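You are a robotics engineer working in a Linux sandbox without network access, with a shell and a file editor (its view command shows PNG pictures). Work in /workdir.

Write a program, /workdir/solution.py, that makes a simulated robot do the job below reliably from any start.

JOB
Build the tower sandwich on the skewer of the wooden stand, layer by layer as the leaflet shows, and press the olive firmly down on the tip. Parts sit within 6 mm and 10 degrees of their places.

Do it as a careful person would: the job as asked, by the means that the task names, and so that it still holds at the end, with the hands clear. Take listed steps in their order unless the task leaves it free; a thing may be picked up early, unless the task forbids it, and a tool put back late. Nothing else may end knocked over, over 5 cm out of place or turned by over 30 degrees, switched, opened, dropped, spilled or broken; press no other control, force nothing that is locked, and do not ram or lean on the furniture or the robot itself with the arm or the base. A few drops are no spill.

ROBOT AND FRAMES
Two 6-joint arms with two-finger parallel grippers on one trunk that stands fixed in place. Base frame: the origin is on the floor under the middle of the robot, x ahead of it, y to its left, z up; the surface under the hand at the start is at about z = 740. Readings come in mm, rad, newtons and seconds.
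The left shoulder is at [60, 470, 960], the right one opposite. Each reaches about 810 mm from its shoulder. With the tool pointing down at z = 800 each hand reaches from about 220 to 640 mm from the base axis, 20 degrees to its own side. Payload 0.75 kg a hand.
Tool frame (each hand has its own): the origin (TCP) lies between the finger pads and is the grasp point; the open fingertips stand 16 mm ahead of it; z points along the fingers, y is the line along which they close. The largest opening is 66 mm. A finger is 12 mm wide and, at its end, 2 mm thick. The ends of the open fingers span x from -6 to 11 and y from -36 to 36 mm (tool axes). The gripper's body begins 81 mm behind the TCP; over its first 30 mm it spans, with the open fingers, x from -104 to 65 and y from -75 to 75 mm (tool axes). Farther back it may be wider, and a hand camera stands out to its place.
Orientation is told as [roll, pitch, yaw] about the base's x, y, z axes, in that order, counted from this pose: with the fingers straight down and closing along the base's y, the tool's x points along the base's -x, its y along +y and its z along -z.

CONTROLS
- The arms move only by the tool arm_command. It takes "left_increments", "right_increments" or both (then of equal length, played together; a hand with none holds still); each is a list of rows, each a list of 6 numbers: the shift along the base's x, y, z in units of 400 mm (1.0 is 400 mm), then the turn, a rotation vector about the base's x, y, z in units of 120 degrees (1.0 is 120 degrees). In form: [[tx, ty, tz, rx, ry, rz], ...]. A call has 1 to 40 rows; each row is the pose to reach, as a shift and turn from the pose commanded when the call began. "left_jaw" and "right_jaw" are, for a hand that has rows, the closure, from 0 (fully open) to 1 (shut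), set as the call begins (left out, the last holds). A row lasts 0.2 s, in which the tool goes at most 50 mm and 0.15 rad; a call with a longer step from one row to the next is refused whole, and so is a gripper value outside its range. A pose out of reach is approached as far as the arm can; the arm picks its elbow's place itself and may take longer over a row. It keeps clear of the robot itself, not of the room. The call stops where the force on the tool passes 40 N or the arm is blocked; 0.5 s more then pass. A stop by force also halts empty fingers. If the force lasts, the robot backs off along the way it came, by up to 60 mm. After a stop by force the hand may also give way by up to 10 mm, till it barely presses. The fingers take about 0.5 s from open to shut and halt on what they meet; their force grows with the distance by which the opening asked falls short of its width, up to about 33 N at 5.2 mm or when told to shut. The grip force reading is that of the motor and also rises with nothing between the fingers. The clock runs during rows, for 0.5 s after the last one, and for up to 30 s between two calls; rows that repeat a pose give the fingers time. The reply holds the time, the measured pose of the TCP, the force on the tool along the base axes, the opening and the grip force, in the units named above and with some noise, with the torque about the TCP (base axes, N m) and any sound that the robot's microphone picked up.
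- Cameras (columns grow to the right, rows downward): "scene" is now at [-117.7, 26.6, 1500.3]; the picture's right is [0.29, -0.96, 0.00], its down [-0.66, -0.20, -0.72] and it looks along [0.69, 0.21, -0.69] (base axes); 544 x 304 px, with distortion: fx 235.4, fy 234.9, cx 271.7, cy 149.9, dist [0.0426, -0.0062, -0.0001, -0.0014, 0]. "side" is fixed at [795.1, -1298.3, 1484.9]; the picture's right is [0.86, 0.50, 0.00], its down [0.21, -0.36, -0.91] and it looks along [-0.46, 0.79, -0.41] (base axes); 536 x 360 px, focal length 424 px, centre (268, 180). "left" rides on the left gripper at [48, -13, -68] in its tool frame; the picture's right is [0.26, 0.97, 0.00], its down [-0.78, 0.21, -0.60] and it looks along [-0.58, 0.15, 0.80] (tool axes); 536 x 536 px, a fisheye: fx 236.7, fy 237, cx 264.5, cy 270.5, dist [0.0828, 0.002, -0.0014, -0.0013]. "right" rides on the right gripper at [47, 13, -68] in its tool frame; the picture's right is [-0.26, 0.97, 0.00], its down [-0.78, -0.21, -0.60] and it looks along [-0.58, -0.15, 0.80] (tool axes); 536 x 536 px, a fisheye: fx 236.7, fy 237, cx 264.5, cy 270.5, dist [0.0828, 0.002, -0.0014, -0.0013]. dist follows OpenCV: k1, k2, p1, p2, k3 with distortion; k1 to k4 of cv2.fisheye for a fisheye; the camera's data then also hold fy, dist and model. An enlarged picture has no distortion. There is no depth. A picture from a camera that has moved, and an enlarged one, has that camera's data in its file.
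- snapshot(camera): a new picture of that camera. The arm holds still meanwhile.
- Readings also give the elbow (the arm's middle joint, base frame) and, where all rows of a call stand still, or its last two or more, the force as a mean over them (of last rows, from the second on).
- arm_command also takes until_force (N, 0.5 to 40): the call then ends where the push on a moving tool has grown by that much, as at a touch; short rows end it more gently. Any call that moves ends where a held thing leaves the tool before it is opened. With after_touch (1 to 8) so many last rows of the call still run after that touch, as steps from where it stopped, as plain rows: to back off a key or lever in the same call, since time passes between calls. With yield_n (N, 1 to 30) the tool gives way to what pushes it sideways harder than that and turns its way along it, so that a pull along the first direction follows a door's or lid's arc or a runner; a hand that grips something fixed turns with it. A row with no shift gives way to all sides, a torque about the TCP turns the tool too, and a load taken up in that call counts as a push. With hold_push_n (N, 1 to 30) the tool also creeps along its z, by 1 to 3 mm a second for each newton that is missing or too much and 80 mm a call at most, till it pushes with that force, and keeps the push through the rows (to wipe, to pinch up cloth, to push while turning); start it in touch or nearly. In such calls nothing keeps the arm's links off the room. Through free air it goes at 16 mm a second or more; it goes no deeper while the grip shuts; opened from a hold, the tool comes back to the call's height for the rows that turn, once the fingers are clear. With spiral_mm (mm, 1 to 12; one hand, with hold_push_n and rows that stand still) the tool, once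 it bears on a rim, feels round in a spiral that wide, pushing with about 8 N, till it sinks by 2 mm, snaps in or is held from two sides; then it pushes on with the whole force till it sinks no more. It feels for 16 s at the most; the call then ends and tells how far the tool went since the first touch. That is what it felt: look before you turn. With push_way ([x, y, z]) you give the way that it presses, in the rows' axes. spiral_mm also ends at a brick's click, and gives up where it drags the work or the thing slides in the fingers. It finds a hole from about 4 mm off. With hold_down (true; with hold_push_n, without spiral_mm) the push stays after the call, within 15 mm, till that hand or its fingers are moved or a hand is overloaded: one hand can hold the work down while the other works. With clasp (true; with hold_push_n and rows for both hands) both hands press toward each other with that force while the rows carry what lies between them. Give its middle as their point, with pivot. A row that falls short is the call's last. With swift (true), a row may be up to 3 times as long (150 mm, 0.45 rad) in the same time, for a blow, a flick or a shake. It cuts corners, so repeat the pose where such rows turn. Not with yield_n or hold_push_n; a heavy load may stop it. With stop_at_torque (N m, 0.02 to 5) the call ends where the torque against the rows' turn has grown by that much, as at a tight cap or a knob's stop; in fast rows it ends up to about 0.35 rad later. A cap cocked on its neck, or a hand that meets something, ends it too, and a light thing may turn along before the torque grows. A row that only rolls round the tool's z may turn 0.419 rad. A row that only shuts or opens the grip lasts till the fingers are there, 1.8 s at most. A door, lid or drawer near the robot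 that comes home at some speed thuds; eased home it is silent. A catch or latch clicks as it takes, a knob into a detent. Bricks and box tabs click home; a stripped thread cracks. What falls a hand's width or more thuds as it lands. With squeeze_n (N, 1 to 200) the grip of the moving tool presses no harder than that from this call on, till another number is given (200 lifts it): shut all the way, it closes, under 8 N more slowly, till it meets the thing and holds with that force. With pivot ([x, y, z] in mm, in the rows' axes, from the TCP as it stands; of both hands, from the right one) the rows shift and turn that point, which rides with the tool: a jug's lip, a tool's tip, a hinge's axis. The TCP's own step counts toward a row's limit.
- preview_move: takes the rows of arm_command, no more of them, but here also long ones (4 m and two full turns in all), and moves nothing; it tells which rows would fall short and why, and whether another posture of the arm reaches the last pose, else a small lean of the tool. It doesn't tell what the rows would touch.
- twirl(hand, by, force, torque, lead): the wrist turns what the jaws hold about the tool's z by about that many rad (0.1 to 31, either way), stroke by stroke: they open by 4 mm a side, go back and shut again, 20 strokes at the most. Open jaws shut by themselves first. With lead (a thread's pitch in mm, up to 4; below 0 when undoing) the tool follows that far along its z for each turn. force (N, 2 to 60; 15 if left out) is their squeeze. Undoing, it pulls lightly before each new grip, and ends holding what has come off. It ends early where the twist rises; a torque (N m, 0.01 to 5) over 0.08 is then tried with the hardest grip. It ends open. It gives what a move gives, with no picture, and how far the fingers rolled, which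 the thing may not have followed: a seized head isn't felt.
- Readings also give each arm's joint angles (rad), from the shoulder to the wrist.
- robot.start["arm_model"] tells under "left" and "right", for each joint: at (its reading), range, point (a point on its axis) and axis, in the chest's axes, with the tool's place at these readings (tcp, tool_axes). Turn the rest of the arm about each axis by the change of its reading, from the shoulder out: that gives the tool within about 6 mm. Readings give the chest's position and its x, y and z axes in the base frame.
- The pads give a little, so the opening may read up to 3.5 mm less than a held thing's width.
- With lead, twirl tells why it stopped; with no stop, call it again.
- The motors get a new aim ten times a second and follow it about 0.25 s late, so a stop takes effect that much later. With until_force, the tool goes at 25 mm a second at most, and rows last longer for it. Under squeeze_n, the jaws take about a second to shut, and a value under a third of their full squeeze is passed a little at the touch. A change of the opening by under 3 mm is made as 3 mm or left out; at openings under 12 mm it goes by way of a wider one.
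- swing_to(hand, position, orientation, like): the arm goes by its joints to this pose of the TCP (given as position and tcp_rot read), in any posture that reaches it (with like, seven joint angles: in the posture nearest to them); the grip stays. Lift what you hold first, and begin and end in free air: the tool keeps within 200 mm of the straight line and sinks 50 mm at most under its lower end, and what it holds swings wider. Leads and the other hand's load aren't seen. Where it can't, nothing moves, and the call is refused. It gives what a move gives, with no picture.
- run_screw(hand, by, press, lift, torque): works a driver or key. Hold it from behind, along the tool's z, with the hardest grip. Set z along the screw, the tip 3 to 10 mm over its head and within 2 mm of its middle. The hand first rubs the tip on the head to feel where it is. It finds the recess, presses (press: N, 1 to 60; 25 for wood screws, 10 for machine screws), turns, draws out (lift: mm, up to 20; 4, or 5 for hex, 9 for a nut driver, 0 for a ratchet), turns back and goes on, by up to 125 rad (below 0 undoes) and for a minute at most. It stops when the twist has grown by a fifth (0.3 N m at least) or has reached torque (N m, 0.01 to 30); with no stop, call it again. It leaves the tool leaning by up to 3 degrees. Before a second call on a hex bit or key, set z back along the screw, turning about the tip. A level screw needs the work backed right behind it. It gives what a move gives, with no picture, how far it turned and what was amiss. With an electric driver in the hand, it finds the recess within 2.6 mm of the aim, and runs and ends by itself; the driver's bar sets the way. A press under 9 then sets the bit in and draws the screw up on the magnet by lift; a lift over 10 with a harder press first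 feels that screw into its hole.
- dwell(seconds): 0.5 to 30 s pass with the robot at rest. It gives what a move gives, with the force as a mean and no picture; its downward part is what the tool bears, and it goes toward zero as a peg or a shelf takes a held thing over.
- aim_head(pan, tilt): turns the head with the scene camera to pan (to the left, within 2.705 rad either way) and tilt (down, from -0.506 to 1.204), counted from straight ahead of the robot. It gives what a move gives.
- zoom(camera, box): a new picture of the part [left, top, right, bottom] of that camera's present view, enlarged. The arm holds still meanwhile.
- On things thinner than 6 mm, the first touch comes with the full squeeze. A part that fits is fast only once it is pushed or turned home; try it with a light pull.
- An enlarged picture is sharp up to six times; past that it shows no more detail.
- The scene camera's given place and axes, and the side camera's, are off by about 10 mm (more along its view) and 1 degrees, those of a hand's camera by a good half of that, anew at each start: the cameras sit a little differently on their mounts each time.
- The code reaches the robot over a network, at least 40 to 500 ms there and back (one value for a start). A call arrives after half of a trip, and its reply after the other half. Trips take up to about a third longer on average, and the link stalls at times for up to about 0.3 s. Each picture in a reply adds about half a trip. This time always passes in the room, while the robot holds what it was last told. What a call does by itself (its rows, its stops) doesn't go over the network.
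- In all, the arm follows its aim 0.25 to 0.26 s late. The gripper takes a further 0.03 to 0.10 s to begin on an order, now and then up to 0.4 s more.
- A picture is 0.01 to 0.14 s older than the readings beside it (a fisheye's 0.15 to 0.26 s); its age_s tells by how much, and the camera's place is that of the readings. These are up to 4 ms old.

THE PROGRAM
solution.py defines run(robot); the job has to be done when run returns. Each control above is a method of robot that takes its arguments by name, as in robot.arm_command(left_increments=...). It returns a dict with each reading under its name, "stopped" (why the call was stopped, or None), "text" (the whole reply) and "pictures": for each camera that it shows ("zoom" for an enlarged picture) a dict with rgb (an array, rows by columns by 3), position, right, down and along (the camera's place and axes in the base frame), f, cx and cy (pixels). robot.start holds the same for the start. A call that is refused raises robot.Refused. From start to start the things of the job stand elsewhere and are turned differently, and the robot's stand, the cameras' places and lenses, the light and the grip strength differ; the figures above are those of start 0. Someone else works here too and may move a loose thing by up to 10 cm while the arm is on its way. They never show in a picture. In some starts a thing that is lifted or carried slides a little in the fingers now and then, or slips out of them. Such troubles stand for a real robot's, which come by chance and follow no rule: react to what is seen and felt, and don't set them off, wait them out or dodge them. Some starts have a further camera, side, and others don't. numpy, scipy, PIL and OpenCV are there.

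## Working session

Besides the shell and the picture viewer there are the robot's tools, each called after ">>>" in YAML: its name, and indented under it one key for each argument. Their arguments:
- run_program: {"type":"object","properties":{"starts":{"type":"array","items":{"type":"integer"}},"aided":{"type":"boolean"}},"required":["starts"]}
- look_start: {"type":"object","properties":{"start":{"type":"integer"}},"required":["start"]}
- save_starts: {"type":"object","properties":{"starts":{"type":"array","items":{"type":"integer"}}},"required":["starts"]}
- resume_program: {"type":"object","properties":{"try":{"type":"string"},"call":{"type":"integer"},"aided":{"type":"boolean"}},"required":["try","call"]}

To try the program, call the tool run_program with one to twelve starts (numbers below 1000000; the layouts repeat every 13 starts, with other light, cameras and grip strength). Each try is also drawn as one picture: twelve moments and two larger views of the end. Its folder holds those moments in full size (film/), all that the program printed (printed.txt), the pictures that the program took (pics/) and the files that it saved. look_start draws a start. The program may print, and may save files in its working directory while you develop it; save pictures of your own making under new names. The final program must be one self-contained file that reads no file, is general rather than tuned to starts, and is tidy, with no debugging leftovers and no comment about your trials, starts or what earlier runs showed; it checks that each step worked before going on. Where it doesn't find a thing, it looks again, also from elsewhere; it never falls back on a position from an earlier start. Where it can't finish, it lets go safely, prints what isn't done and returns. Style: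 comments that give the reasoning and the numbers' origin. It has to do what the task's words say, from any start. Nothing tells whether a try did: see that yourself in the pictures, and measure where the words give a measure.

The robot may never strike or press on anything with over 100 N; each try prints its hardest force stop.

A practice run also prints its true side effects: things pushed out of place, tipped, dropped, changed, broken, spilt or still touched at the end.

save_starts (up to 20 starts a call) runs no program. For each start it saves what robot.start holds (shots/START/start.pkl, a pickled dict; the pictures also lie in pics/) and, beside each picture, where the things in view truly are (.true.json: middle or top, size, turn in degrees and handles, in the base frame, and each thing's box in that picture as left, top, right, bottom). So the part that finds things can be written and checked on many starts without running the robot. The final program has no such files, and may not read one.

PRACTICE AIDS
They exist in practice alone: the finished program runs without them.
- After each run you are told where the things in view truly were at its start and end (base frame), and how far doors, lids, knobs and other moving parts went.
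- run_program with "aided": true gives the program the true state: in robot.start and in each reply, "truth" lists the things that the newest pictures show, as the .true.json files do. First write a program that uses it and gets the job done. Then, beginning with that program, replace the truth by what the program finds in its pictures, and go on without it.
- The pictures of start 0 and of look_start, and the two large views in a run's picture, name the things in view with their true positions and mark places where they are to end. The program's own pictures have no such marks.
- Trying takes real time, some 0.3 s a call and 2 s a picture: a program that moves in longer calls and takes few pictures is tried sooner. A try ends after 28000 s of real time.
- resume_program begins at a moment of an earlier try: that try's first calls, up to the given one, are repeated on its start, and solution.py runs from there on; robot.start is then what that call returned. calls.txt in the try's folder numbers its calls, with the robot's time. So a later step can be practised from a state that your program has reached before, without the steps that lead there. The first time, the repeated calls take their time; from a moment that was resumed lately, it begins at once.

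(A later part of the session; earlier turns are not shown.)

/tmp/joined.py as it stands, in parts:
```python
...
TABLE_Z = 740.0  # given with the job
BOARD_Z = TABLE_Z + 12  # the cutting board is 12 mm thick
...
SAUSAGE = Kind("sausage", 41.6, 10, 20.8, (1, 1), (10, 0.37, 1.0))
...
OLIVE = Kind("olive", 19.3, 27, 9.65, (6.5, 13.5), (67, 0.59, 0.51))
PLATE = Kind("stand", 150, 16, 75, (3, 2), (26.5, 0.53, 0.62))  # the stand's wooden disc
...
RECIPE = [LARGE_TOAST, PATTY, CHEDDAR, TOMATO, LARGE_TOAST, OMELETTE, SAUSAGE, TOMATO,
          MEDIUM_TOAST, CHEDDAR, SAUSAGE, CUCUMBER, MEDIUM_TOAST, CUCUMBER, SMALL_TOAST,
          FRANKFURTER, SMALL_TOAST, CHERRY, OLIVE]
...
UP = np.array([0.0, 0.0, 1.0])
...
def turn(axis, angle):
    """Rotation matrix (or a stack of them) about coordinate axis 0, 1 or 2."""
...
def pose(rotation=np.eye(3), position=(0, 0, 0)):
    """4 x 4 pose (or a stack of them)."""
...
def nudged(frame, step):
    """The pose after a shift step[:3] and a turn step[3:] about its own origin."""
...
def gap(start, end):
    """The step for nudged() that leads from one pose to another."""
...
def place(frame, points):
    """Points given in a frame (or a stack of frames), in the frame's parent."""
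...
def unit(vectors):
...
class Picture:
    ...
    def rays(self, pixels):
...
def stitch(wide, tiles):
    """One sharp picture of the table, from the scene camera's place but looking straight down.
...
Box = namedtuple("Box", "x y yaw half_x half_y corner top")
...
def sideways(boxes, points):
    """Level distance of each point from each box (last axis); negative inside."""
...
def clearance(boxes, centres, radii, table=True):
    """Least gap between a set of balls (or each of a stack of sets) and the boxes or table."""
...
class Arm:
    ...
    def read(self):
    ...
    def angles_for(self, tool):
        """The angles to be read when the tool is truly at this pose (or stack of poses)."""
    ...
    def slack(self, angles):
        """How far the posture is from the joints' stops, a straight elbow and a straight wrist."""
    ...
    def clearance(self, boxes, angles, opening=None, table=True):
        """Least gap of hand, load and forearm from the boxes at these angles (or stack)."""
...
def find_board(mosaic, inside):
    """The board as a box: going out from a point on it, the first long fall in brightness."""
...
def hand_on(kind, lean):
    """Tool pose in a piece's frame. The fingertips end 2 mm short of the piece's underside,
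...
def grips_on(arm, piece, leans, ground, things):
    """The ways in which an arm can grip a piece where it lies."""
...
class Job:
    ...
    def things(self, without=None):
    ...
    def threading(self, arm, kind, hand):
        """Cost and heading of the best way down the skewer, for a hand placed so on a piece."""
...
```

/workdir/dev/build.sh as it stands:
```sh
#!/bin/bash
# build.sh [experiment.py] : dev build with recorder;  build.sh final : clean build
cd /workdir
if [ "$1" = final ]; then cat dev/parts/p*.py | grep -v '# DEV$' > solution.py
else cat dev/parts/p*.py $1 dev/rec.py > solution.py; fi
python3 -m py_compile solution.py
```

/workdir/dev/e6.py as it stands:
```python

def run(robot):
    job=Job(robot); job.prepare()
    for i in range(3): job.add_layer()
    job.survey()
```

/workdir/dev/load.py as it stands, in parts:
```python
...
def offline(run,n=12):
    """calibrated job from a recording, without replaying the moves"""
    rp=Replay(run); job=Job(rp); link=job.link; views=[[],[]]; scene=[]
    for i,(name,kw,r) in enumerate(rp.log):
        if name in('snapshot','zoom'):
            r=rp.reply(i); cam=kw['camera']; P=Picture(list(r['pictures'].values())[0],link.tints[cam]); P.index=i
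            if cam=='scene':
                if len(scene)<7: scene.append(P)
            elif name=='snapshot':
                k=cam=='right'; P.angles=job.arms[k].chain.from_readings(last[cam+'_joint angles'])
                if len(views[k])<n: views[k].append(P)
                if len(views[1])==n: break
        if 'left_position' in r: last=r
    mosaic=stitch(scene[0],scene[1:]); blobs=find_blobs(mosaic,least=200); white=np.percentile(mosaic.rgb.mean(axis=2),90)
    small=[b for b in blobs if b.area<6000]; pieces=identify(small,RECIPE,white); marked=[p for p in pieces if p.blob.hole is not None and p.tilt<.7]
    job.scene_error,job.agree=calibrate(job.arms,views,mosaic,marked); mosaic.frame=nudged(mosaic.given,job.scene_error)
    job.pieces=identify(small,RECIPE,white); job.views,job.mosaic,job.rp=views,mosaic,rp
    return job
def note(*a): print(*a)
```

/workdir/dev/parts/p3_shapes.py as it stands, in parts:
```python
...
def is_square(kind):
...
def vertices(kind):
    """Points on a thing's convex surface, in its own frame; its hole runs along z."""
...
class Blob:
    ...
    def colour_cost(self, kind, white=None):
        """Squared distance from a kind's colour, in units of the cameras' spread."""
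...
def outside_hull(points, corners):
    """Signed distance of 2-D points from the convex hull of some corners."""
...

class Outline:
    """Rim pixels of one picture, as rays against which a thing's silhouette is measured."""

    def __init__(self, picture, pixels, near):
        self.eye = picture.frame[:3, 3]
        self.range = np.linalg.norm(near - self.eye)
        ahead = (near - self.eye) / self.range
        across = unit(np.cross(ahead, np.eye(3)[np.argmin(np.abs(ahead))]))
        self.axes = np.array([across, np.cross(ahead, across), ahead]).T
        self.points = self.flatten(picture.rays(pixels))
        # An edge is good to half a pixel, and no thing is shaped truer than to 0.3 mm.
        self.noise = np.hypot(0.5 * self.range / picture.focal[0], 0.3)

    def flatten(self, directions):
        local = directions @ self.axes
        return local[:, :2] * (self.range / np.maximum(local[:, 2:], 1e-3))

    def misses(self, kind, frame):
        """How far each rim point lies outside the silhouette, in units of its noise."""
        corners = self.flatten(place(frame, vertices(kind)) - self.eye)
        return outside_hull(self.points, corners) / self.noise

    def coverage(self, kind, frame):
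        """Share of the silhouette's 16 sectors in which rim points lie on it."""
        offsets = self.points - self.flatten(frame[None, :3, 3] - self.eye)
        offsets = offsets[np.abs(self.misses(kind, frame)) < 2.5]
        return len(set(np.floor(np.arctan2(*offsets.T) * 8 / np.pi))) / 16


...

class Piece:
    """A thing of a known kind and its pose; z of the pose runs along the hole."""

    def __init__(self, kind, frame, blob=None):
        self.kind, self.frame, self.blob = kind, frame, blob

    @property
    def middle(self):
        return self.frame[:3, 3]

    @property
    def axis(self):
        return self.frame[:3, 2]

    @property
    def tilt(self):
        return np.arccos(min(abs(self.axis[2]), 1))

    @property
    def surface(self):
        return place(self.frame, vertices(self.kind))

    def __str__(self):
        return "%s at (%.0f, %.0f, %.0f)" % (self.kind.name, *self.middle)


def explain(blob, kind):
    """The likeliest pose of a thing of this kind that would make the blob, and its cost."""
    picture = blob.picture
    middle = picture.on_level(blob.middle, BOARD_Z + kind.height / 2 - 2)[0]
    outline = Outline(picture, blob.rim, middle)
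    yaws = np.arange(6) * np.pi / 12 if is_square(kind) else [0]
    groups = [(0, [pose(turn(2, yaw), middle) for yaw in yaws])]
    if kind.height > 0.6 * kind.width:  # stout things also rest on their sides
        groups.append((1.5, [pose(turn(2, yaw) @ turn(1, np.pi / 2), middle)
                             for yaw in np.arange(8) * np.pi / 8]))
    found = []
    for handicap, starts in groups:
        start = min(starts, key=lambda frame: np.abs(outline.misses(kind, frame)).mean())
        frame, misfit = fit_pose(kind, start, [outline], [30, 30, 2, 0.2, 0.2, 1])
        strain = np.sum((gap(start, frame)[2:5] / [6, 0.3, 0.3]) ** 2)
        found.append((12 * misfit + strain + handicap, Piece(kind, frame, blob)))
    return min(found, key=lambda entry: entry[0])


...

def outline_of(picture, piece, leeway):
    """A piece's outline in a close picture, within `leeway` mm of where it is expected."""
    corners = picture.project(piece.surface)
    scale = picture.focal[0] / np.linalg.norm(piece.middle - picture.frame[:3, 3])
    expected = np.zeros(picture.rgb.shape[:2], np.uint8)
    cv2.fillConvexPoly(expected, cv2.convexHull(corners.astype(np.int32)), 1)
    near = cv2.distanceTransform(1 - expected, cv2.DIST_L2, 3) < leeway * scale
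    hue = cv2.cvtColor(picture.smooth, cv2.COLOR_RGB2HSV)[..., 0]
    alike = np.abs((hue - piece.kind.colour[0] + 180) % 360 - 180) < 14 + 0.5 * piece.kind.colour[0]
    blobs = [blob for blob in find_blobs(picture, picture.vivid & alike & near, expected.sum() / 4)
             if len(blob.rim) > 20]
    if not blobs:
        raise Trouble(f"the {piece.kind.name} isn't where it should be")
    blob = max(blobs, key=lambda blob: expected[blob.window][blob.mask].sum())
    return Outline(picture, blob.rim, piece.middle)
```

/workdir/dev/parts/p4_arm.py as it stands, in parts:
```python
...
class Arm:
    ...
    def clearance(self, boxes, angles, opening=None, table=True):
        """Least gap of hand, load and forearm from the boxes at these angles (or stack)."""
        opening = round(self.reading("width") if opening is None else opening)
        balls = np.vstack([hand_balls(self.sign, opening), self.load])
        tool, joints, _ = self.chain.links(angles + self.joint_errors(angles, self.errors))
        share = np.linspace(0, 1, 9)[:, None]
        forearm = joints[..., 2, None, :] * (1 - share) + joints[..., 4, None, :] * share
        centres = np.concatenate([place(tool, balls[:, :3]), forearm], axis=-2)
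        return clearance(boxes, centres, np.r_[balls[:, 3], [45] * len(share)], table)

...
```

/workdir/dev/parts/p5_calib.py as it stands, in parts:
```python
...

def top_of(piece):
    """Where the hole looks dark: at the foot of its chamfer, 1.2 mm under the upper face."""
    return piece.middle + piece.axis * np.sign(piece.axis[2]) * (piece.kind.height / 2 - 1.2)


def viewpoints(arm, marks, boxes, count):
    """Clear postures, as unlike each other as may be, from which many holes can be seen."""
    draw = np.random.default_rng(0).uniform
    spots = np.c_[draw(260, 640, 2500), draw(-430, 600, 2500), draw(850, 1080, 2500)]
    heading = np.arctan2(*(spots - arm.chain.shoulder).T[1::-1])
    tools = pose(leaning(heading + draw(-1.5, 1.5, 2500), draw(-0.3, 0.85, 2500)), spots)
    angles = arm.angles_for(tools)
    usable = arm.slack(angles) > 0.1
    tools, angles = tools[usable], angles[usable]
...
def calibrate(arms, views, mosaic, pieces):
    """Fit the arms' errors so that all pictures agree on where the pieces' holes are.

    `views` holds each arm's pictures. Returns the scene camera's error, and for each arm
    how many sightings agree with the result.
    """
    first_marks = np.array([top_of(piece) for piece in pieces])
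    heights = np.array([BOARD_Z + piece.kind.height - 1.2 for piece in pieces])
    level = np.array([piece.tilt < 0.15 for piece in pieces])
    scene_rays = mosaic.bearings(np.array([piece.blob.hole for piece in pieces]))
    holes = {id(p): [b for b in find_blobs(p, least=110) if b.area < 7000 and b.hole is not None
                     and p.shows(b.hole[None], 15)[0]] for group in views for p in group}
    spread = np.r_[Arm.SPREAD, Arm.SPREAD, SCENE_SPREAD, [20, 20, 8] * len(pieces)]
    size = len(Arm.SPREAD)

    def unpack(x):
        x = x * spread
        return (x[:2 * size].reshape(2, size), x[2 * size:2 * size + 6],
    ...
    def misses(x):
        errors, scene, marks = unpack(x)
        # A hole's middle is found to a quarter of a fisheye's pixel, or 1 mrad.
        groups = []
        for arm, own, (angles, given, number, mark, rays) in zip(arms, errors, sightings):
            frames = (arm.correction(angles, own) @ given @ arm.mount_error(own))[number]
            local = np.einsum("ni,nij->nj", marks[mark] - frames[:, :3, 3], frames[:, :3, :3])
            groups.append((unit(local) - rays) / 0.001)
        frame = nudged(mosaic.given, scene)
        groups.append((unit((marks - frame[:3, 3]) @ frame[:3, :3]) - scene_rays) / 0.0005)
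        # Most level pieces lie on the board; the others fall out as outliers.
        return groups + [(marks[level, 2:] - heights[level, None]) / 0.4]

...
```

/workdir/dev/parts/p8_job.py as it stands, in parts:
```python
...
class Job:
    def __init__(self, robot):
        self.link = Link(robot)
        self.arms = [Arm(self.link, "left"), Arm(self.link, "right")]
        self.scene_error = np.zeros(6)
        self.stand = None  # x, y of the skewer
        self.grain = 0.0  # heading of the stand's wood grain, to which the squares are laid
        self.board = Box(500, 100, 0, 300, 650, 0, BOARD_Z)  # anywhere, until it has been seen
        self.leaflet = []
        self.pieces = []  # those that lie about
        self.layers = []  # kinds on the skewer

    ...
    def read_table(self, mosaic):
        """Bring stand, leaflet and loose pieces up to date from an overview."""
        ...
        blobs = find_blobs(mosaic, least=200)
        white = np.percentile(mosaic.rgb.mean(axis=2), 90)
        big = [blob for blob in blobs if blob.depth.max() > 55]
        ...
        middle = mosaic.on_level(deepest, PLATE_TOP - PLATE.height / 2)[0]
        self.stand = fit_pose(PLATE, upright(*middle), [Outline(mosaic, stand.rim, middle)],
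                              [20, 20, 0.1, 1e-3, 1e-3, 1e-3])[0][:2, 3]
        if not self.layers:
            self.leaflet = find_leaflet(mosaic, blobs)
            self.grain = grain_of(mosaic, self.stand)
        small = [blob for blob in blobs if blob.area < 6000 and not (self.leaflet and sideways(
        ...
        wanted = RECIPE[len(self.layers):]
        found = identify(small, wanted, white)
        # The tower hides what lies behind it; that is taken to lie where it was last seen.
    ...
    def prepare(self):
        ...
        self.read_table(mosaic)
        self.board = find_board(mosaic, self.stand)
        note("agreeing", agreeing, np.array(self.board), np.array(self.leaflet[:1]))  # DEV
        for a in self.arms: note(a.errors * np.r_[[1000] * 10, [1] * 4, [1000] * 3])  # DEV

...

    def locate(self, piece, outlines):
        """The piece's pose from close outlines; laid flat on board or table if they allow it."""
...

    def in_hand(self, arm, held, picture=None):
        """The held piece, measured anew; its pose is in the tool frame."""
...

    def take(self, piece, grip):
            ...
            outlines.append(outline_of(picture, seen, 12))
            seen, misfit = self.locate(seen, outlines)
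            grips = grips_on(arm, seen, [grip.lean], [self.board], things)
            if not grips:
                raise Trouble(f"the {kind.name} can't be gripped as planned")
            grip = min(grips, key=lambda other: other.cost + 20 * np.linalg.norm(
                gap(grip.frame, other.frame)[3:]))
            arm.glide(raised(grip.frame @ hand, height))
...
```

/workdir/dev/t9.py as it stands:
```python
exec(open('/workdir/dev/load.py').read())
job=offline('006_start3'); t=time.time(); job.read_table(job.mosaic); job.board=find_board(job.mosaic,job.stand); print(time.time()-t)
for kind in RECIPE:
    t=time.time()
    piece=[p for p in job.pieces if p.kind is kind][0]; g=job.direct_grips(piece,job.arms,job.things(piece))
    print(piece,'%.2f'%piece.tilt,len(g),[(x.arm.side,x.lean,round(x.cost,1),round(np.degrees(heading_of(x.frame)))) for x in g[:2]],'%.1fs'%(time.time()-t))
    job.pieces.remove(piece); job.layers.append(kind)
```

```bash
cd /workdir && python3 - <<'E'
p='dev/parts/p3_shapes.py'; s=open(p).read()
a=s.index('class Outline:'); b=s.index('class Piece:')
s=s[:a]+'''def mouth_of(kind, frame, eye):
    """Where the hole looks dark: at the foot of its chamfer, 1.2 mm in from the nearer face."""
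    facing = np.sign((eye - frame[:3, 3]) @ frame[:3, 2])
    return frame[:3, 3] + frame[:3, 2] * facing * (kind.height / 2 - 1.2)


class Outline:
    """A blob's rim and hole, as rays against which a thing's pose is measured."""

    def __init__(self, blob, near):
        picture = blob.picture
        self.eye = picture.frame[:3, 3]
        self.range = np.linalg.norm(near - self.eye)
        ahead = (near - self.eye) / self.range
        across = unit(np.cross(ahead, np.eye(3)[np.argmin(np.abs(ahead))]))
        self.axes = np.array([across, np.cross(ahead, across), ahead]).T
        self.points = self.flatten(picture.rays(blob.rim))
        self.hole = None if blob.hole is None else self.flatten(picture.rays(blob.hole))[0]
        # An edge is good to half a pixel, and no thing is shaped truer than to 0.3 mm.
        self.noise = np.hypot(0.5 * self.range / picture.focal[0], 0.3)
        # Neighbouring rim points err alike, so a whole rim counts as 30 measurements.
        self.weights = np.r_[np.full(len(self.points), 30 / len(self.points)), 3, 3]

    def flatten(self, directions):
        local = directions @ self.axes
        return local[:, :2] * (self.range / np.maximum(local[:, 2:], 1e-3))

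    def misses(self, kind, frame):
        """How far each rim point lies outside the silhouette, and the hole off its place,
        in units of their noise."""
        rim = outside_hull(self.points, self.flatten(place(frame, vertices(kind)) - self.eye))
        if kind in (OLIVE, PLATE):  # they have no hole on top
            hole = np.zeros(2)
        elif self.hole is None:  # it should show within about 50 degrees of its axis
            hole = np.full(2, 20 * max(abs(frame[:3, 2] @ self.axes[:, 2]) - 0.65, 0))
        else:
            hole = (self.hole - self.flatten(mouth_of(kind, frame, self.eye)[None] - self.eye)[0])
            hole = hole / (0.5 + self.noise)
        return np.r_[rim / self.noise, hole]


def fit_pose(kind, prior, outlines, spread, ground=None):
    """The pose whose silhouettes fit best, and the misfit (0: perfect, over 1: poor).

    `spread` is how far each of the six parts of the pose may be from `prior`;
    `ground` is the level on which the thing rests, if that is known.
    """
    spread = np.array(spread, float)
    weights = np.concatenate([outline.weights for outline in outlines])

    def misses(step):
        frame = nudged(prior, step)
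        afloat = 0 if ground is None else place(frame, vertices(kind))[:, 2].min() - ground
        return np.concatenate([o.misses(kind, frame) for o in outlines] + [[afloat / 0.25]])

    step, probe = np.zeros(6), np.array([0.05] * 3 + [0.002] * 3)
    for scale in (12, 8, 5, 3, 2, 2, 1.5, 1.5, 1.5, 1.5):  # outliers count less and less
        miss = misses(step)
        slopes = np.array([misses(step + change) - miss for change in np.diag(probe)]).T / probe
        trust = np.r_[weights / (1 + (miss[:-1] / scale) ** 2) ** (1 if scale > 2 else 2), 1]
        stiffness = slopes.T @ (slopes * trust[:, None]) + np.diag(spread ** -2)
        damping = np.diag([0.02] * 3 + [20] * 3)
        step = step - np.linalg.solve(stiffness + damping,
                                      slopes.T @ (trust * miss) + step / spread ** 2)
    return nudged(prior, step), np.average(np.log1p(misses(step)[:-1] ** 2), weights=weights)


'''+s[b:]
a=s.index('def explain('); b=s.index('def outline_of')
s=s[:a]+'''def attitudes(kind, board, spot):
    """The ways a thing can rest near a spot: (handicap, ground, tilt, heading of the tilt)."""
    outside = sideways([board], spot)[0]
    grounds = [BOARD_Z] * int(outside < 8) + [TABLE_Z] * int(outside > -8)
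    ways = [(0, ground, 0, [0]) for ground in grounds]
    if kind.height > 0.6 * kind.width:  # stout things also rest on their sides
        ways += [(0.15, ground, np.pi / 2, np.arange(8) * np.pi / 8) for ground in grounds]
    if -8 < outside < 0.7 * kind.width + 8:  # leaning on the board's edge
        slope = sideways([board], spot + np.eye(3)[:2])[:, 0] - outside
        ways += [(0.1, TABLE_Z, tilt, [np.arctan2(slope[1], slope[0])]) for tilt in (0.4, 0.8)]
    else:  # leaning on something else
        ways.append((0.4, grounds[0], 0.2, np.arange(4) * np.pi / 2))
    return ways


def explain(kind, outlines, board):
    """The likeliest resting pose of a thing of this kind with these outlines, and its misfit."""
    eye, ahead = outlines[0].eye, outlines[0].axes[:, 2]

    def on_level(height):
        return eye + ahead * (height - eye[2]) / ahead[2]

    found = []
    for handicap, ground, tilt, headings in attitudes(kind, board, on_level(BOARD_Z + 2)):
        starts = []
        for heading in headings:
            for spin in np.arange(6) * np.pi / 12 if is_square(kind) else [0]:
                rotation = turn(2, heading) @ turn(1, tilt) @ turn(2, spin)
                starts.append(pose(rotation, on_level(ground - (vertices(kind) @ rotation[2]).min())))
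        start = min(starts, key=lambda frame: np.abs(outlines[0].misses(kind, frame)).mean())
        sway = 0.3 if tilt else 0.001
        frame, misfit = fit_pose(kind, start, outlines, [30, 30, 10, sway, sway, 1], ground)
        # Nothing can reach into the board or hang beside it.
        surface = place(frame, vertices(kind))
        if ground == BOARD_Z:
            amiss = sideways([board], frame[:3, 3])[0]
        else:
            amiss = np.minimum(-sideways([board], surface)[:, 0], BOARD_Z - surface[:, 2]).max()
        found.append((misfit + handicap + 0.15 * max(amiss - 2, 0), frame))
    misfit, frame = min(found, key=lambda entry: entry[0])
    return frame, misfit


def identify(blobs, wanted, white, board):
    """Share the wanted kinds out among the blobs by colour, size and shape."""
    worst = 45
    costs, pieces = np.full((len(blobs), len(wanted)), worst, float), {}
    for row, blob in enumerate(blobs):
        if len(blob.rim) < 15:
            continue
        outline = Outline(blob, blob.picture.on_level(blob.middle, BOARD_Z + 2)[0])
        size = np.ptp(outline.points, axis=0).max()
        for kind in dict.fromkeys(wanted):
            cost = blob.colour_cost(kind, white)
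            if cost < 25 and 0.7 < size / max(kind.width, kind.height) < 1.7:
                frame, misfit = explain(kind, [outline], board)
                pieces[row, kind] = Piece(kind, frame, blob)
                costs[row, [other == kind for other in wanted]] = min(cost + 12 * misfit, worst)
    return [pieces[row, wanted[column]] for row, column in zip(*linear_sum_assignment(costs))
            if costs[row, column] < worst]


'''+s[b:]
s=s.replace('''    blob = max(blobs, key=lambda blob: expected[blob.window][blob.mask].sum())
    return Outline(picture, blob.rim, piece.middle)''','''    blob = max(blobs, key=lambda blob: expected[blob.window][blob.mask].sum())
    ray = picture.rays(blob.middle)[0]
    return Outline(blob, picture.frame[:3, 3] + ray * picture.focal[0] / scale)''')
open(p,'w').write(s)

p='dev/parts/p5_calib.py'; s=open(p).read()
a=s.index('def top_of'); b=s.index('def viewpoints')
s=s[:a]+'''def top_of(piece):
    return mouth_of(piece.kind, piece.frame, piece.middle + UP)


'''+s[b:]
s=s.replace('''    heights = np.array([BOARD_Z + piece.kind.height - 1.2 for piece in pieces])
    level = np.array([piece.tilt < 0.15 for piece in pieces])
''','''    level = np.array([piece.tilt < 0.05 for piece in pieces])
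''').replace('''        # Most level pieces lie on the board; the others fall out as outliers.
        return groups + [(marks[level, 2:] - heights[level, None]) / 0.4]''','''        # Level pieces lie on the board or the table, whose heights are known.
        return groups + [(marks - first_marks)[level, 2:] / 0.4]''')
open(p,'w').write(s)

p='dev/parts/p8_job.py'; s=open(p).read()
s=s.replace("[Outline(mosaic, stand.rim, middle)]","[Outline(stand, middle)]")
s=s.replace('''        if not self.layers:
            self.leaflet''','''        if not self.layers:
            self.board = find_board(mosaic, self.stand)
            self.leaflet''').replace("identify(small, wanted, white)","identify(small, wanted, white, self.board)")
s=s.replace('''        self.board = find_board(mosaic, self.stand)
        note("agreeing''','''        note("agreeing''').replace("        self.board = Box(500, 100, 0, 300, 650, 0, BOARD_Z)  # anywhere, until it has been seen\n","        self.board = None\n")
a=s.index('    def locate('); b=s.index('    def in_hand')
s=s[:a]+s[b:]
s=s.replace('''            seen, misfit = self.locate(seen, outlines)
''','''            frame, misfit = explain(kind, outlines, self.board)
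            note("  locate", frame[:3, 3], frame[:3, 3] - seen.middle, frame[:3, 2], "%.2f" % misfit)  # DEV
            seen = Piece(kind, frame)
''')
s=s.replace('''            grip = min(grips, key=lambda other: other.cost + 20 * np.linalg.norm(
                gap(grip.frame, other.frame)[3:]))''','''            grip = min(grips, key=lambda other: other.cost + 20 * np.linalg.norm(
                gap(arm.tool, other.frame @ hand)[3:]))''')
open(p,'w').write(s)

p='dev/load.py'; s=open(p).read()
a=s.index("    mosaic=stitch(scene[0]"); b=s.index("    return job")
s=s[:a]+'''    mosaic=stitch(scene[0],scene[1:]); job.read_table(mosaic); marked=[p for p in job.pieces if p.blob.hole is not None and p.tilt<.7]
    job.scene_error,job.agree=calibrate(job.arms,views,mosaic,marked); job.read_table(mosaic); job.views,job.mosaic,job.rp=views,mosaic,rp
'''+s[b:]
open(p,'w').write(s)
E
python3 dev/t9.py
```

```text
table [444.37  75.24] 87.0 19 []
table [448.77  92.98] 87.5 19 []
table [448.77  92.98] 87.5 19 []
1.8958048820495605
large toast at (574, 340, 758) 0.00 16 [('left', 0.87, np.float64(2.4), 77), ('left', 0.87, np.float64(2.6), 83)] 0.3s
chicken patty at (536, 220, 758) 0.00 44 [('left', 0.87, np.float64(0.2), -59), ('left', 0.87, np.float64(0.2), -67)] 0.3s
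cheddar at (542, -76, 756) 0.00 5 [('left', 0.94, np.float64(4.6), -32), ('left', 1.0, np.float64(4.8), -32)] 0.3s
tomato at (628, -167, 753) 0.39 29 [('right', 0.94, np.float64(0.4), 13), ('right', 0.87, np.float64(0.5), 13)] 0.3s
large toast at (504, 516, 758) 0.00 51 [('left', 0.87, np.float64(0.3), -65), ('left', 0.94, np.float64(0.4), -65)] 0.3s
omelette at (390, 296, 758) 0.00 39 [('left', 0.87, np.float64(0.3), 59), ('left', 0.87, np.float64(0.3), -121)] 0.3s
sausage at (455, -260, 757) 0.00 0 [] 0.3s
tomato at (554, -214, 756) 0.00 0 [] 0.3s
medium toast at (472, 354, 758) 0.00 85 [('left', 0.87, np.float64(0.1), 62), ('left', 0.87, np.float64(0.1), -118)] 0.3s
cheddar at (417, -119, 756) 0.00 17 [('left', 0.65, np.float64(1.9), -69), ('left', 0.65, np.float64(2.3), -64)] 0.3s
sausage at (323, -223, 757) 0.00 0 [] 0.3s
cucumber at (388, -237, 756) 0.00 0 [] 0.3s
medium toast at (303, 378, 758) 0.00 49 [('left', 0.87, np.float64(1.3), 100), ('left', 0.78, np.float64(1.5), 100)] 0.3s
cucumber at (375, -303, 756) 0.00 0 [] 0.3s
small toast at (363, 471, 758) 0.00 80 [('left', 0.87, np.float64(1.1), 131), ('left', 0.65, np.float64(1.2), -49)] 0.3s
frankfurter at (287, 289, 753) 0.58 35 [('left', 0.87, np.float64(0.4), 166), ('left', 0.87, np.float64(0.5), 157)] 0.3s
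small toast at (334, 117, 758) 0.00 63 [('left', 0.87, np.float64(0.1), 12), ('left', 0.94, np.float64(0.4), 12)] 0.3s
cherry tomato at (347, -97, 763) 0.00 176 [('right', 0.87, np.float64(0.0), 130), ('right', 0.87, np.float64(0.0), 137)] 0.4s
olive at (580, 76, 765) 0.00 19 [('left', 0.87, np.float64(0.4), -78), ('left', 0.94, np.float64(0.7), -78)] 0.3s
```

```bash
cd /workdir && cat > dev/t10.py <<'E'
exec(open('/workdir/dev/load.py').read())
job=offline('006_start3'); arm=job.arms[1]
piece=[p for p in job.pieces if p.kind is SAUSAGE][0]
print(len(grips_on(arm,piece,[.87],[job.board],job.things(piece))))
for n in range(0,19,2):
    job.layers=RECIPE[:n]; print(n,[job.threading(arm,SAUSAGE,hand_on(SAUSAGE,l)) for l in(.87,1.0)])
for h in range(-90,150,15):
    T=piece.frame@pose(turn(2,np.radians(h)))@hand_on(SAUSAGE,.87); q=arm.angles_for(T); print(h,q,arm.slack(q),arm.clearance([job.board],q,56),arm.clearance(job.things(piece),q,56,False))
E
python3 dev/t10.py
```

```text
table [444.37  75.24] 87.0 19 []
table [448.77  92.98] 87.5 19 []
0
0 [(np.float64(inf), np.float64(-3.141592653589793)), (np.float64(inf), np.float64(-3.141592653589793))]
2 [(np.float64(0.2788336255145976), np.float64(0.5759586531581288)), (np.float64(0.057450064572463336), np.float64(1.361356816555577))]
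4 [(np.float64(0.22444224397853024), np.float64(0.5759586531581288)), (np.float64(0.017055459334437584), np.float64(0.5235987755982988))]
6 [(np.float64(inf), np.float64(-3.141592653589793)), (np.float64(inf), np.float64(-3.141592653589793))]
8 [(np.float64(0.0), np.float64(0.47123889803846897)), (np.float64(0.0), np.float64(0.4188790204786391))]
10 [(np.float64(inf), np.float64(-3.141592653589793)), (np.float64(inf), np.float64(-3.141592653589793))]
12 [(np.float64(0.0), np.float64(0.47123889803846897)), (np.float64(0.0), np.float64(0.3141592653589793))]
14 [(np.float64(0.0), np.float64(0.47123889803846897)), (np.float64(0.0), np.float64(0.3141592653589793))]
16 [(np.float64(0.0), np.float64(0.47123889803846897)), (np.float64(0.0), np.float64(0.3141592653589793))]
18 [(np.float64(0.0), np.float64(0.47123889803846897)), (np.float64(0.0), np.float64(0.3141592653589793))]
-90 [ 0.75  0.33  0.9  -0.62  1.68  2.46] 0.15030754379322422 1.0870208424547627 9.774033331139787
-75 [ 0.8   0.44  1.12 -0.75  1.48  2.39] 0.2525367016843868 1.0870934329390138 8.851612985721127
-60 [ 0.84  0.53  1.34 -0.89  1.28  2.36] 0.34790840782965193 1.0871902377265314 11.193640271522135
-45 [ 0.86  0.62  1.54 -1.08  1.08  2.36] 0.43468621930535867 1.0873045784829856 14.576876062809845
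-30 [ 0.85  0.69  1.72 -1.33  0.91  2.41] 0.4851327657434328 1.0874284304112507 18.655785940432015
-15 [ 0.81  0.76  1.88 -1.68  0.76  2.53] 0.3680079055444705 1.0873595937343907 12.07967022904485
0 [ 0.74  0.8   2.01 -2.13  0.66  2.72] 0.1835136042489105 1.087234445303693 12.390924375561198
15 [ 0.62  0.83  2.1  -2.66  0.61  2.93] -0.030710721384387796 1.0871285105971538 12.399897830154064
30 [ 0.48  0.83  2.12  3.06  0.6  -3.15] -0.2648285640318404 1.0870469707386974 7.290669627861348
45 [ 0.34  0.82  2.09  2.51  0.62 -2.94] -0.04210669645318843 1.086993218010548 7.364377412789466
60 [ 0.24  0.79  1.99  1.99  0.67 -2.73] 0.17090192938350368 1.0869733202880525 11.578121175412988
75 [ 0.17  0.75  1.86  1.55  0.78 -2.55] 0.3454256840550469 1.0869895206154752 16.211930414782124
90 [ 0.14  0.68  1.69  1.22  0.93 -2.45] 0.4505023743910299 1.0870380183617954 19.21774684538534
105 [ 0.13  0.6   1.5   0.99  1.12 -2.41] 0.4206386289050369 1.087114017322051 25.091415084493637
120 [ 0.16  0.52  1.3   0.81  1.31 -2.41] 0.3322451287185849 1.0872123903197917 30.60811530029351
135 [ 0.19  0.42  1.09  0.66  1.51 -2.45] 0.23560978135029678 1.0873267237692517 32.19746694566627
```

```bash
cd /workdir && python3 - <<'E'
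p='dev/parts/p4_arm.py'; s=open(p).read()
s=s.replace("centres = np.concatenate([place(tool, balls[:, :3]), forearm], axis=-2)","centres = np.concatenate([place(tool, balls[:, :3]), forearm], axis=-2) + self.errors[10] * UP")
open(p,'w').write(s)
E
python3 dev/t9.py | cut -c1-110; dev/build.sh dev/e6.py
```

```text
table [444.37  75.24] 87.0 19 []
table [448.77  92.98] 87.5 19 []
table [448.77  92.98] 87.5 19 []
2.0964975357055664
large toast at (574, 340, 758) 0.00 15 [('left', 0.87, np.float64(2.7), 83), ('left', 0.87, np.float64(2.7), 7
chicken patty at (536, 220, 758) 0.00 44 [('left', 0.87, np.float64(0.2), -59), ('left', 0.87, np.float64(0.2)
cheddar at (542, -76, 756) 0.00 39 [('right', 0.87, np.float64(0.6), 69), ('right', 0.94, np.float64(0.6), 69)
tomato at (628, -167, 753) 0.39 34 [('right', 0.94, np.float64(0.4), 13), ('right', 0.87, np.float64(0.5), 13)
large toast at (504, 516, 758) 0.00 51 [('left', 0.87, np.float64(0.3), -65), ('left', 0.94, np.float64(0.4), 
omelette at (390, 296, 758) 0.00 39 [('left', 0.87, np.float64(0.3), 59), ('left', 0.87, np.float64(0.3), -121
sausage at (455, -260, 757) 0.00 86 [('right', 0.87, np.float64(0.2), -23), ('right', 0.87, np.float64(0.2), -
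tomato at (554, -214, 756) 0.00 62 [('right', 0.87, np.float64(0.0), -23), ('right', 0.87, np.float64(0.0), -3
medium toast at (472, 354, 758) 0.00 66 [('left', 0.87, np.float64(0.1), 62), ('left', 0.87, np.float64(0.1), 
cheddar at (417, -119, 756) 0.00 61 [('right', 0.87, np.float64(0.2), 111), ('right', 0.94, np.float64(0.4), 1
sausage at (323, -223, 757) 0.00 111 [('right', 0.87, np.float64(0.0), -32), ('right', 0.87, np.float64(0.0), 
cucumber at (388, -237, 756) 0.00 137 [('right', 0.87, np.float64(0.0), -18), ('right', 0.87, np.float64(0.0),
medium toast at (303, 378, 758) 0.00 49 [('left', 0.87, np.float64(1.3), 100), ('left', 0.78, np.float64(1.5),
cucumber at (375, -303, 756) 0.00 120 [('right', 0.87, np.float64(0.0), -70), ('right', 0.87, np.float64(0.0),
small toast at (363, 471, 758) 0.00 80 [('left', 0.87, np.float64(1.1), 131), ('left', 0.65, np.float64(1.2), 
frankfurter at (287, 289, 753) 0.58 29 [('left', 0.87, np.float64(0.4), 166), ('left', 0.87, np.float64(0.5), 
small toast at (334, 117, 758) 0.00 80 [('left', 0.87, np.float64(0.1), 12), ('left', 0.94, np.float64(0.4), 1
cherry tomato at (347, -97, 763) 0.00 176 [('right', 0.87, np.float64(0.0), 130), ('right', 0.87, np.float64(0
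olive at (580, 76, 765) 0.00 19 [('left', 0.87, np.float64(0.4), -78), ('left', 0.94, np.float64(0.7), -78)] 0
```

>>> run_program:
  starts: [3]

```text
start 3: the program ran to its end; ended at 266 s after 145 calls; force stops 0; side effects: tower patty is still touched; tower large is still touched; picture: runs/008_start3/film.png
truly, at the start (base frame, mm): wooden skewer stand middle [450.0, 90.0, 874.0], turned -90.0 degrees; large toast square middle [577.0, 337.0, 758.0], turned 77.0 degrees; chicken patty middle [538.0, 217.0, 758.0], turned 110.0 degrees; cheddar square middle [417.0, -122.0, 756.0], turned 20.0 degrees; tomato round middle [627.0, -171.0, 754.0], turned 88.0 degrees; large toast square middle [507.0, 513.0, 758.0], turned -66.0 degrees; omelette square middle [392.0, 294.0, 757.0], turned 59.0 degrees; sausage round middle [454.0, -263.0, 757.0], turned -123.0 degrees; tomato round middle [554.0, -218.0, 756.0], turned 115.0 degrees; medium toast square middle [306.0, 376.0, 758.0], turned -171.0 degrees; cheddar square middle [542.0, -80.0, 756.0], turned 158.0 degrees; sausage round middle [322.0, -225.0, 757.0], turned 102.0 degrees; cucumber round middle [374.0, -305.0, 756.0], turned 81.0 degrees; medium toast square middle [475.0, 351.0, 758.0], turned -28.0 degrees; cucumber round middle [387.0, -240.0, 756.0], turned -82.0 degrees; small toast square middle [336.0, 115.0, 758.0], turned 12.0 degrees
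truly, at the end (base frame, mm): wooden skewer stand middle [450.0, 90.0, 874.0], turned -90.0 degrees; large toast square middle [577.0, 337.0, 758.0], turned 77.0 degrees; chicken patty middle [449.0, 90.0, 829.0], turned 91.0 degrees; cheddar square middle [417.0, -122.0, 756.0], turned 20.0 degrees; tomato round middle [627.0, -171.0, 754.0], turned 88.0 degrees; large toast square middle [433.0, 89.0, 799.0], turned -4.0 degrees; omelette square middle [392.0, 294.0, 757.0], turned 59.0 degrees; sausage round middle [454.0, -263.0, 757.0], turned -123.0 degrees; tomato round middle [554.0, -218.0, 756.0], turned 115.0 degrees; medium toast square middle [306.0, 376.0, 758.0], turned -171.0 degrees; cheddar square middle [542.0, -80.0, 756.0], turned 158.0 degrees; sausage round middle [322.0, -225.0, 757.0], turned 102.0 degrees; cucumber round middle [374.0, -305.0, 756.0], turned 81.0 degrees; medium toast square middle [475.0, 351.0, 758.0], turned -28.0 degrees; cucumber round middle [387.0, -240.0, 756.0], turned -82.0 degrees; small toast square middle [336.0, 115.0, 758.0], turned 12.0 degrees
0.2 heading -91
 116   locate [536.77 220.26 758.55] [1.33 0.19 0.05] [ 0. -0.  1.] 0.79
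 118   locate [536.92 220.32 758.62] [0.15 0.06 0.07] [ 0. -0.  1.] 1.85
 120   at grip [-0.85 -0.24 -0.92 -0.1  -0.27  0.1 ]
 122   in hand [ 0.69  0.46  0.93 -2.14  6.31  2.97] 2.37 width 52.2 3.5
 124   in hand [ 0.6   0.25  0.33  0.72 -2.56 -1.24] 2.32 width 51.8 3.9
 127   in hand [-1.58  0.55  1.18  1.91 -3.1  -1.32] 2.06 width 52.0 3.5
 130   in hand [ 1.04  0.28  0.83  0.83  3.09 -0.97] 2.92 width 52.0 4.1
 130   skewer [ 0.82 -0.  ] [-0.8 -0.8] [0.94 0.68] heading -111
 131   level 8 [-0.35 -1.09 -2.84  0.13  0.08 -0.19] [18.8, -8.9, 1.5]
 132   level 3 [ 0.03  0.2  -0.03  0.15 -0.    0.01] [18.3, -9.4, 0.1]
 133   in hand [ 0.43  0.16  0.96  0.37  1.81 -0.27] 2.79 width 52.0 3.6
 134   level -3 [-1.32  0.77  0.22 -0.01  0.24  0.17] [5.3, -3.3, 4.2]
 135   level -12 [-0.16 -0.15  4.34 -0.43 -0.41  0.02] [2.4, -0.4, 4.9]
 136   level -25 [-0.33 -1.17  0.44 -0.28 -0.01 -0.02] [-3.9, 2.6, 2.7]
 137   in hand [ 1.35 -0.33 -0.17  0.57  2.97 -0.5 ] 2.77 width 51.8 4.0
 138   level 949 [-0.23 -0.73  2.13 -0.07  0.01  0.21] [4.7, -4.5, 5.9]
 139   level 926 [ 0.27 -0.09  1.94 -0.26 -0.46 -0.09] [4.8, -3.7, 5.1]
 140   level 904 [-0.51 -0.16  1.46 -0.29  0.02 -0.02] [5.1, -3.2, 5.4]
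 141   level 881 [-0.48  0.15  0.17 -0.02  0.04  0.29] [6.3, -3.1, 6.7]
 142   level 858 [-0.82  0.79 -0.81  0.2   0.09 -0.02] [-0.3, -0.7, 5.4]
 143   level 836 [-0.85  0.91  0.29  0.27 -0.1  -0.14] [6.0, -2.6, 6.0]
 144   level 813 [-0.27 -0.19  0.9  -0.13  0.24  0.14] [-7.3, 4.5, 6.9]
  [call 145 arm_command stopped: stopped in row 4 (left hand): the held thing left the tool; the commanded pose is now the measured one]
Traceback (most recent call last):
  File "solution.py", line 1431, in run
    try: _run(r)
         ~~~~^^^
  File "solution.py", line 1407, in run
    for i in range(3): job.add_layer()
                       ~~~~~~~~~~~~~^^
  File "solution.py", line 1403, in add_layer
    self.thread(grip.arm, self.take(piece, grip))
    ~~~~~~~~~~~^^^^^^^^^^^^^^^^^^^^^^^^^^^^^^^^^^
  File "solution.py", line 1387, in thread
    arm.glide(tool_at(skewer, level), stride=8, rest=1)
    ~~~~~~~~~^^^^^^^^^^^^^^^^^^^^^^^^^^^^^^^^^^^^^^^^^^
  File "solution.py", line 767, in glide
    raise Trouble(f"the {self.side} arm was stopped: {stopped}")
<run_path>.Trouble: the left arm was stopped: stopped in row 4 (left hand): the held thing left the tool; the commanded pose is now the measured one
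```

```bash
cd /workdir && ls dev dev/parts runs runs/008_start3 && wc -l dev/parts/*
```

```text
dev:
build.sh
cam.py
col.py
e1.py
e2.py
e3.py
e4.py
e5.py
e6.py
fitm.py
klib.py
load.py
mont.py
mounts.py
out
parts
pnp.py
rec.py
t1.py
t10.py
t2.py
t3.py
t4.py
t5.py
t6.py
t7.py
t8.py
t9.py
truth.py

dev/parts:
p0_head.py
p1_geom.py
p2_picture.py
p3_shapes.py
p4_arm.py
p5_calib.py
p6_table.py
p7_grips.py
p8_job.py

runs:
002_start0
003_start0
004_start0
005_start10
005_start5
006_start3
007_start3
008_start3

runs/008_start3:
calls.txt
film
film.png
pics
printed.txt
rec.pkl
solution.py
   44 dev/parts/p0_head.py
  130 dev/parts/p1_geom.py
  126 dev/parts/p2_picture.py
  264 dev/parts/p3_shapes.py
  277 dev/parts/p4_arm.py
  118 dev/parts/p5_calib.py
  108 dev/parts/p6_table.py
   73 dev/parts/p7_grips.py
  263 dev/parts/p8_job.py
 1403 total
```

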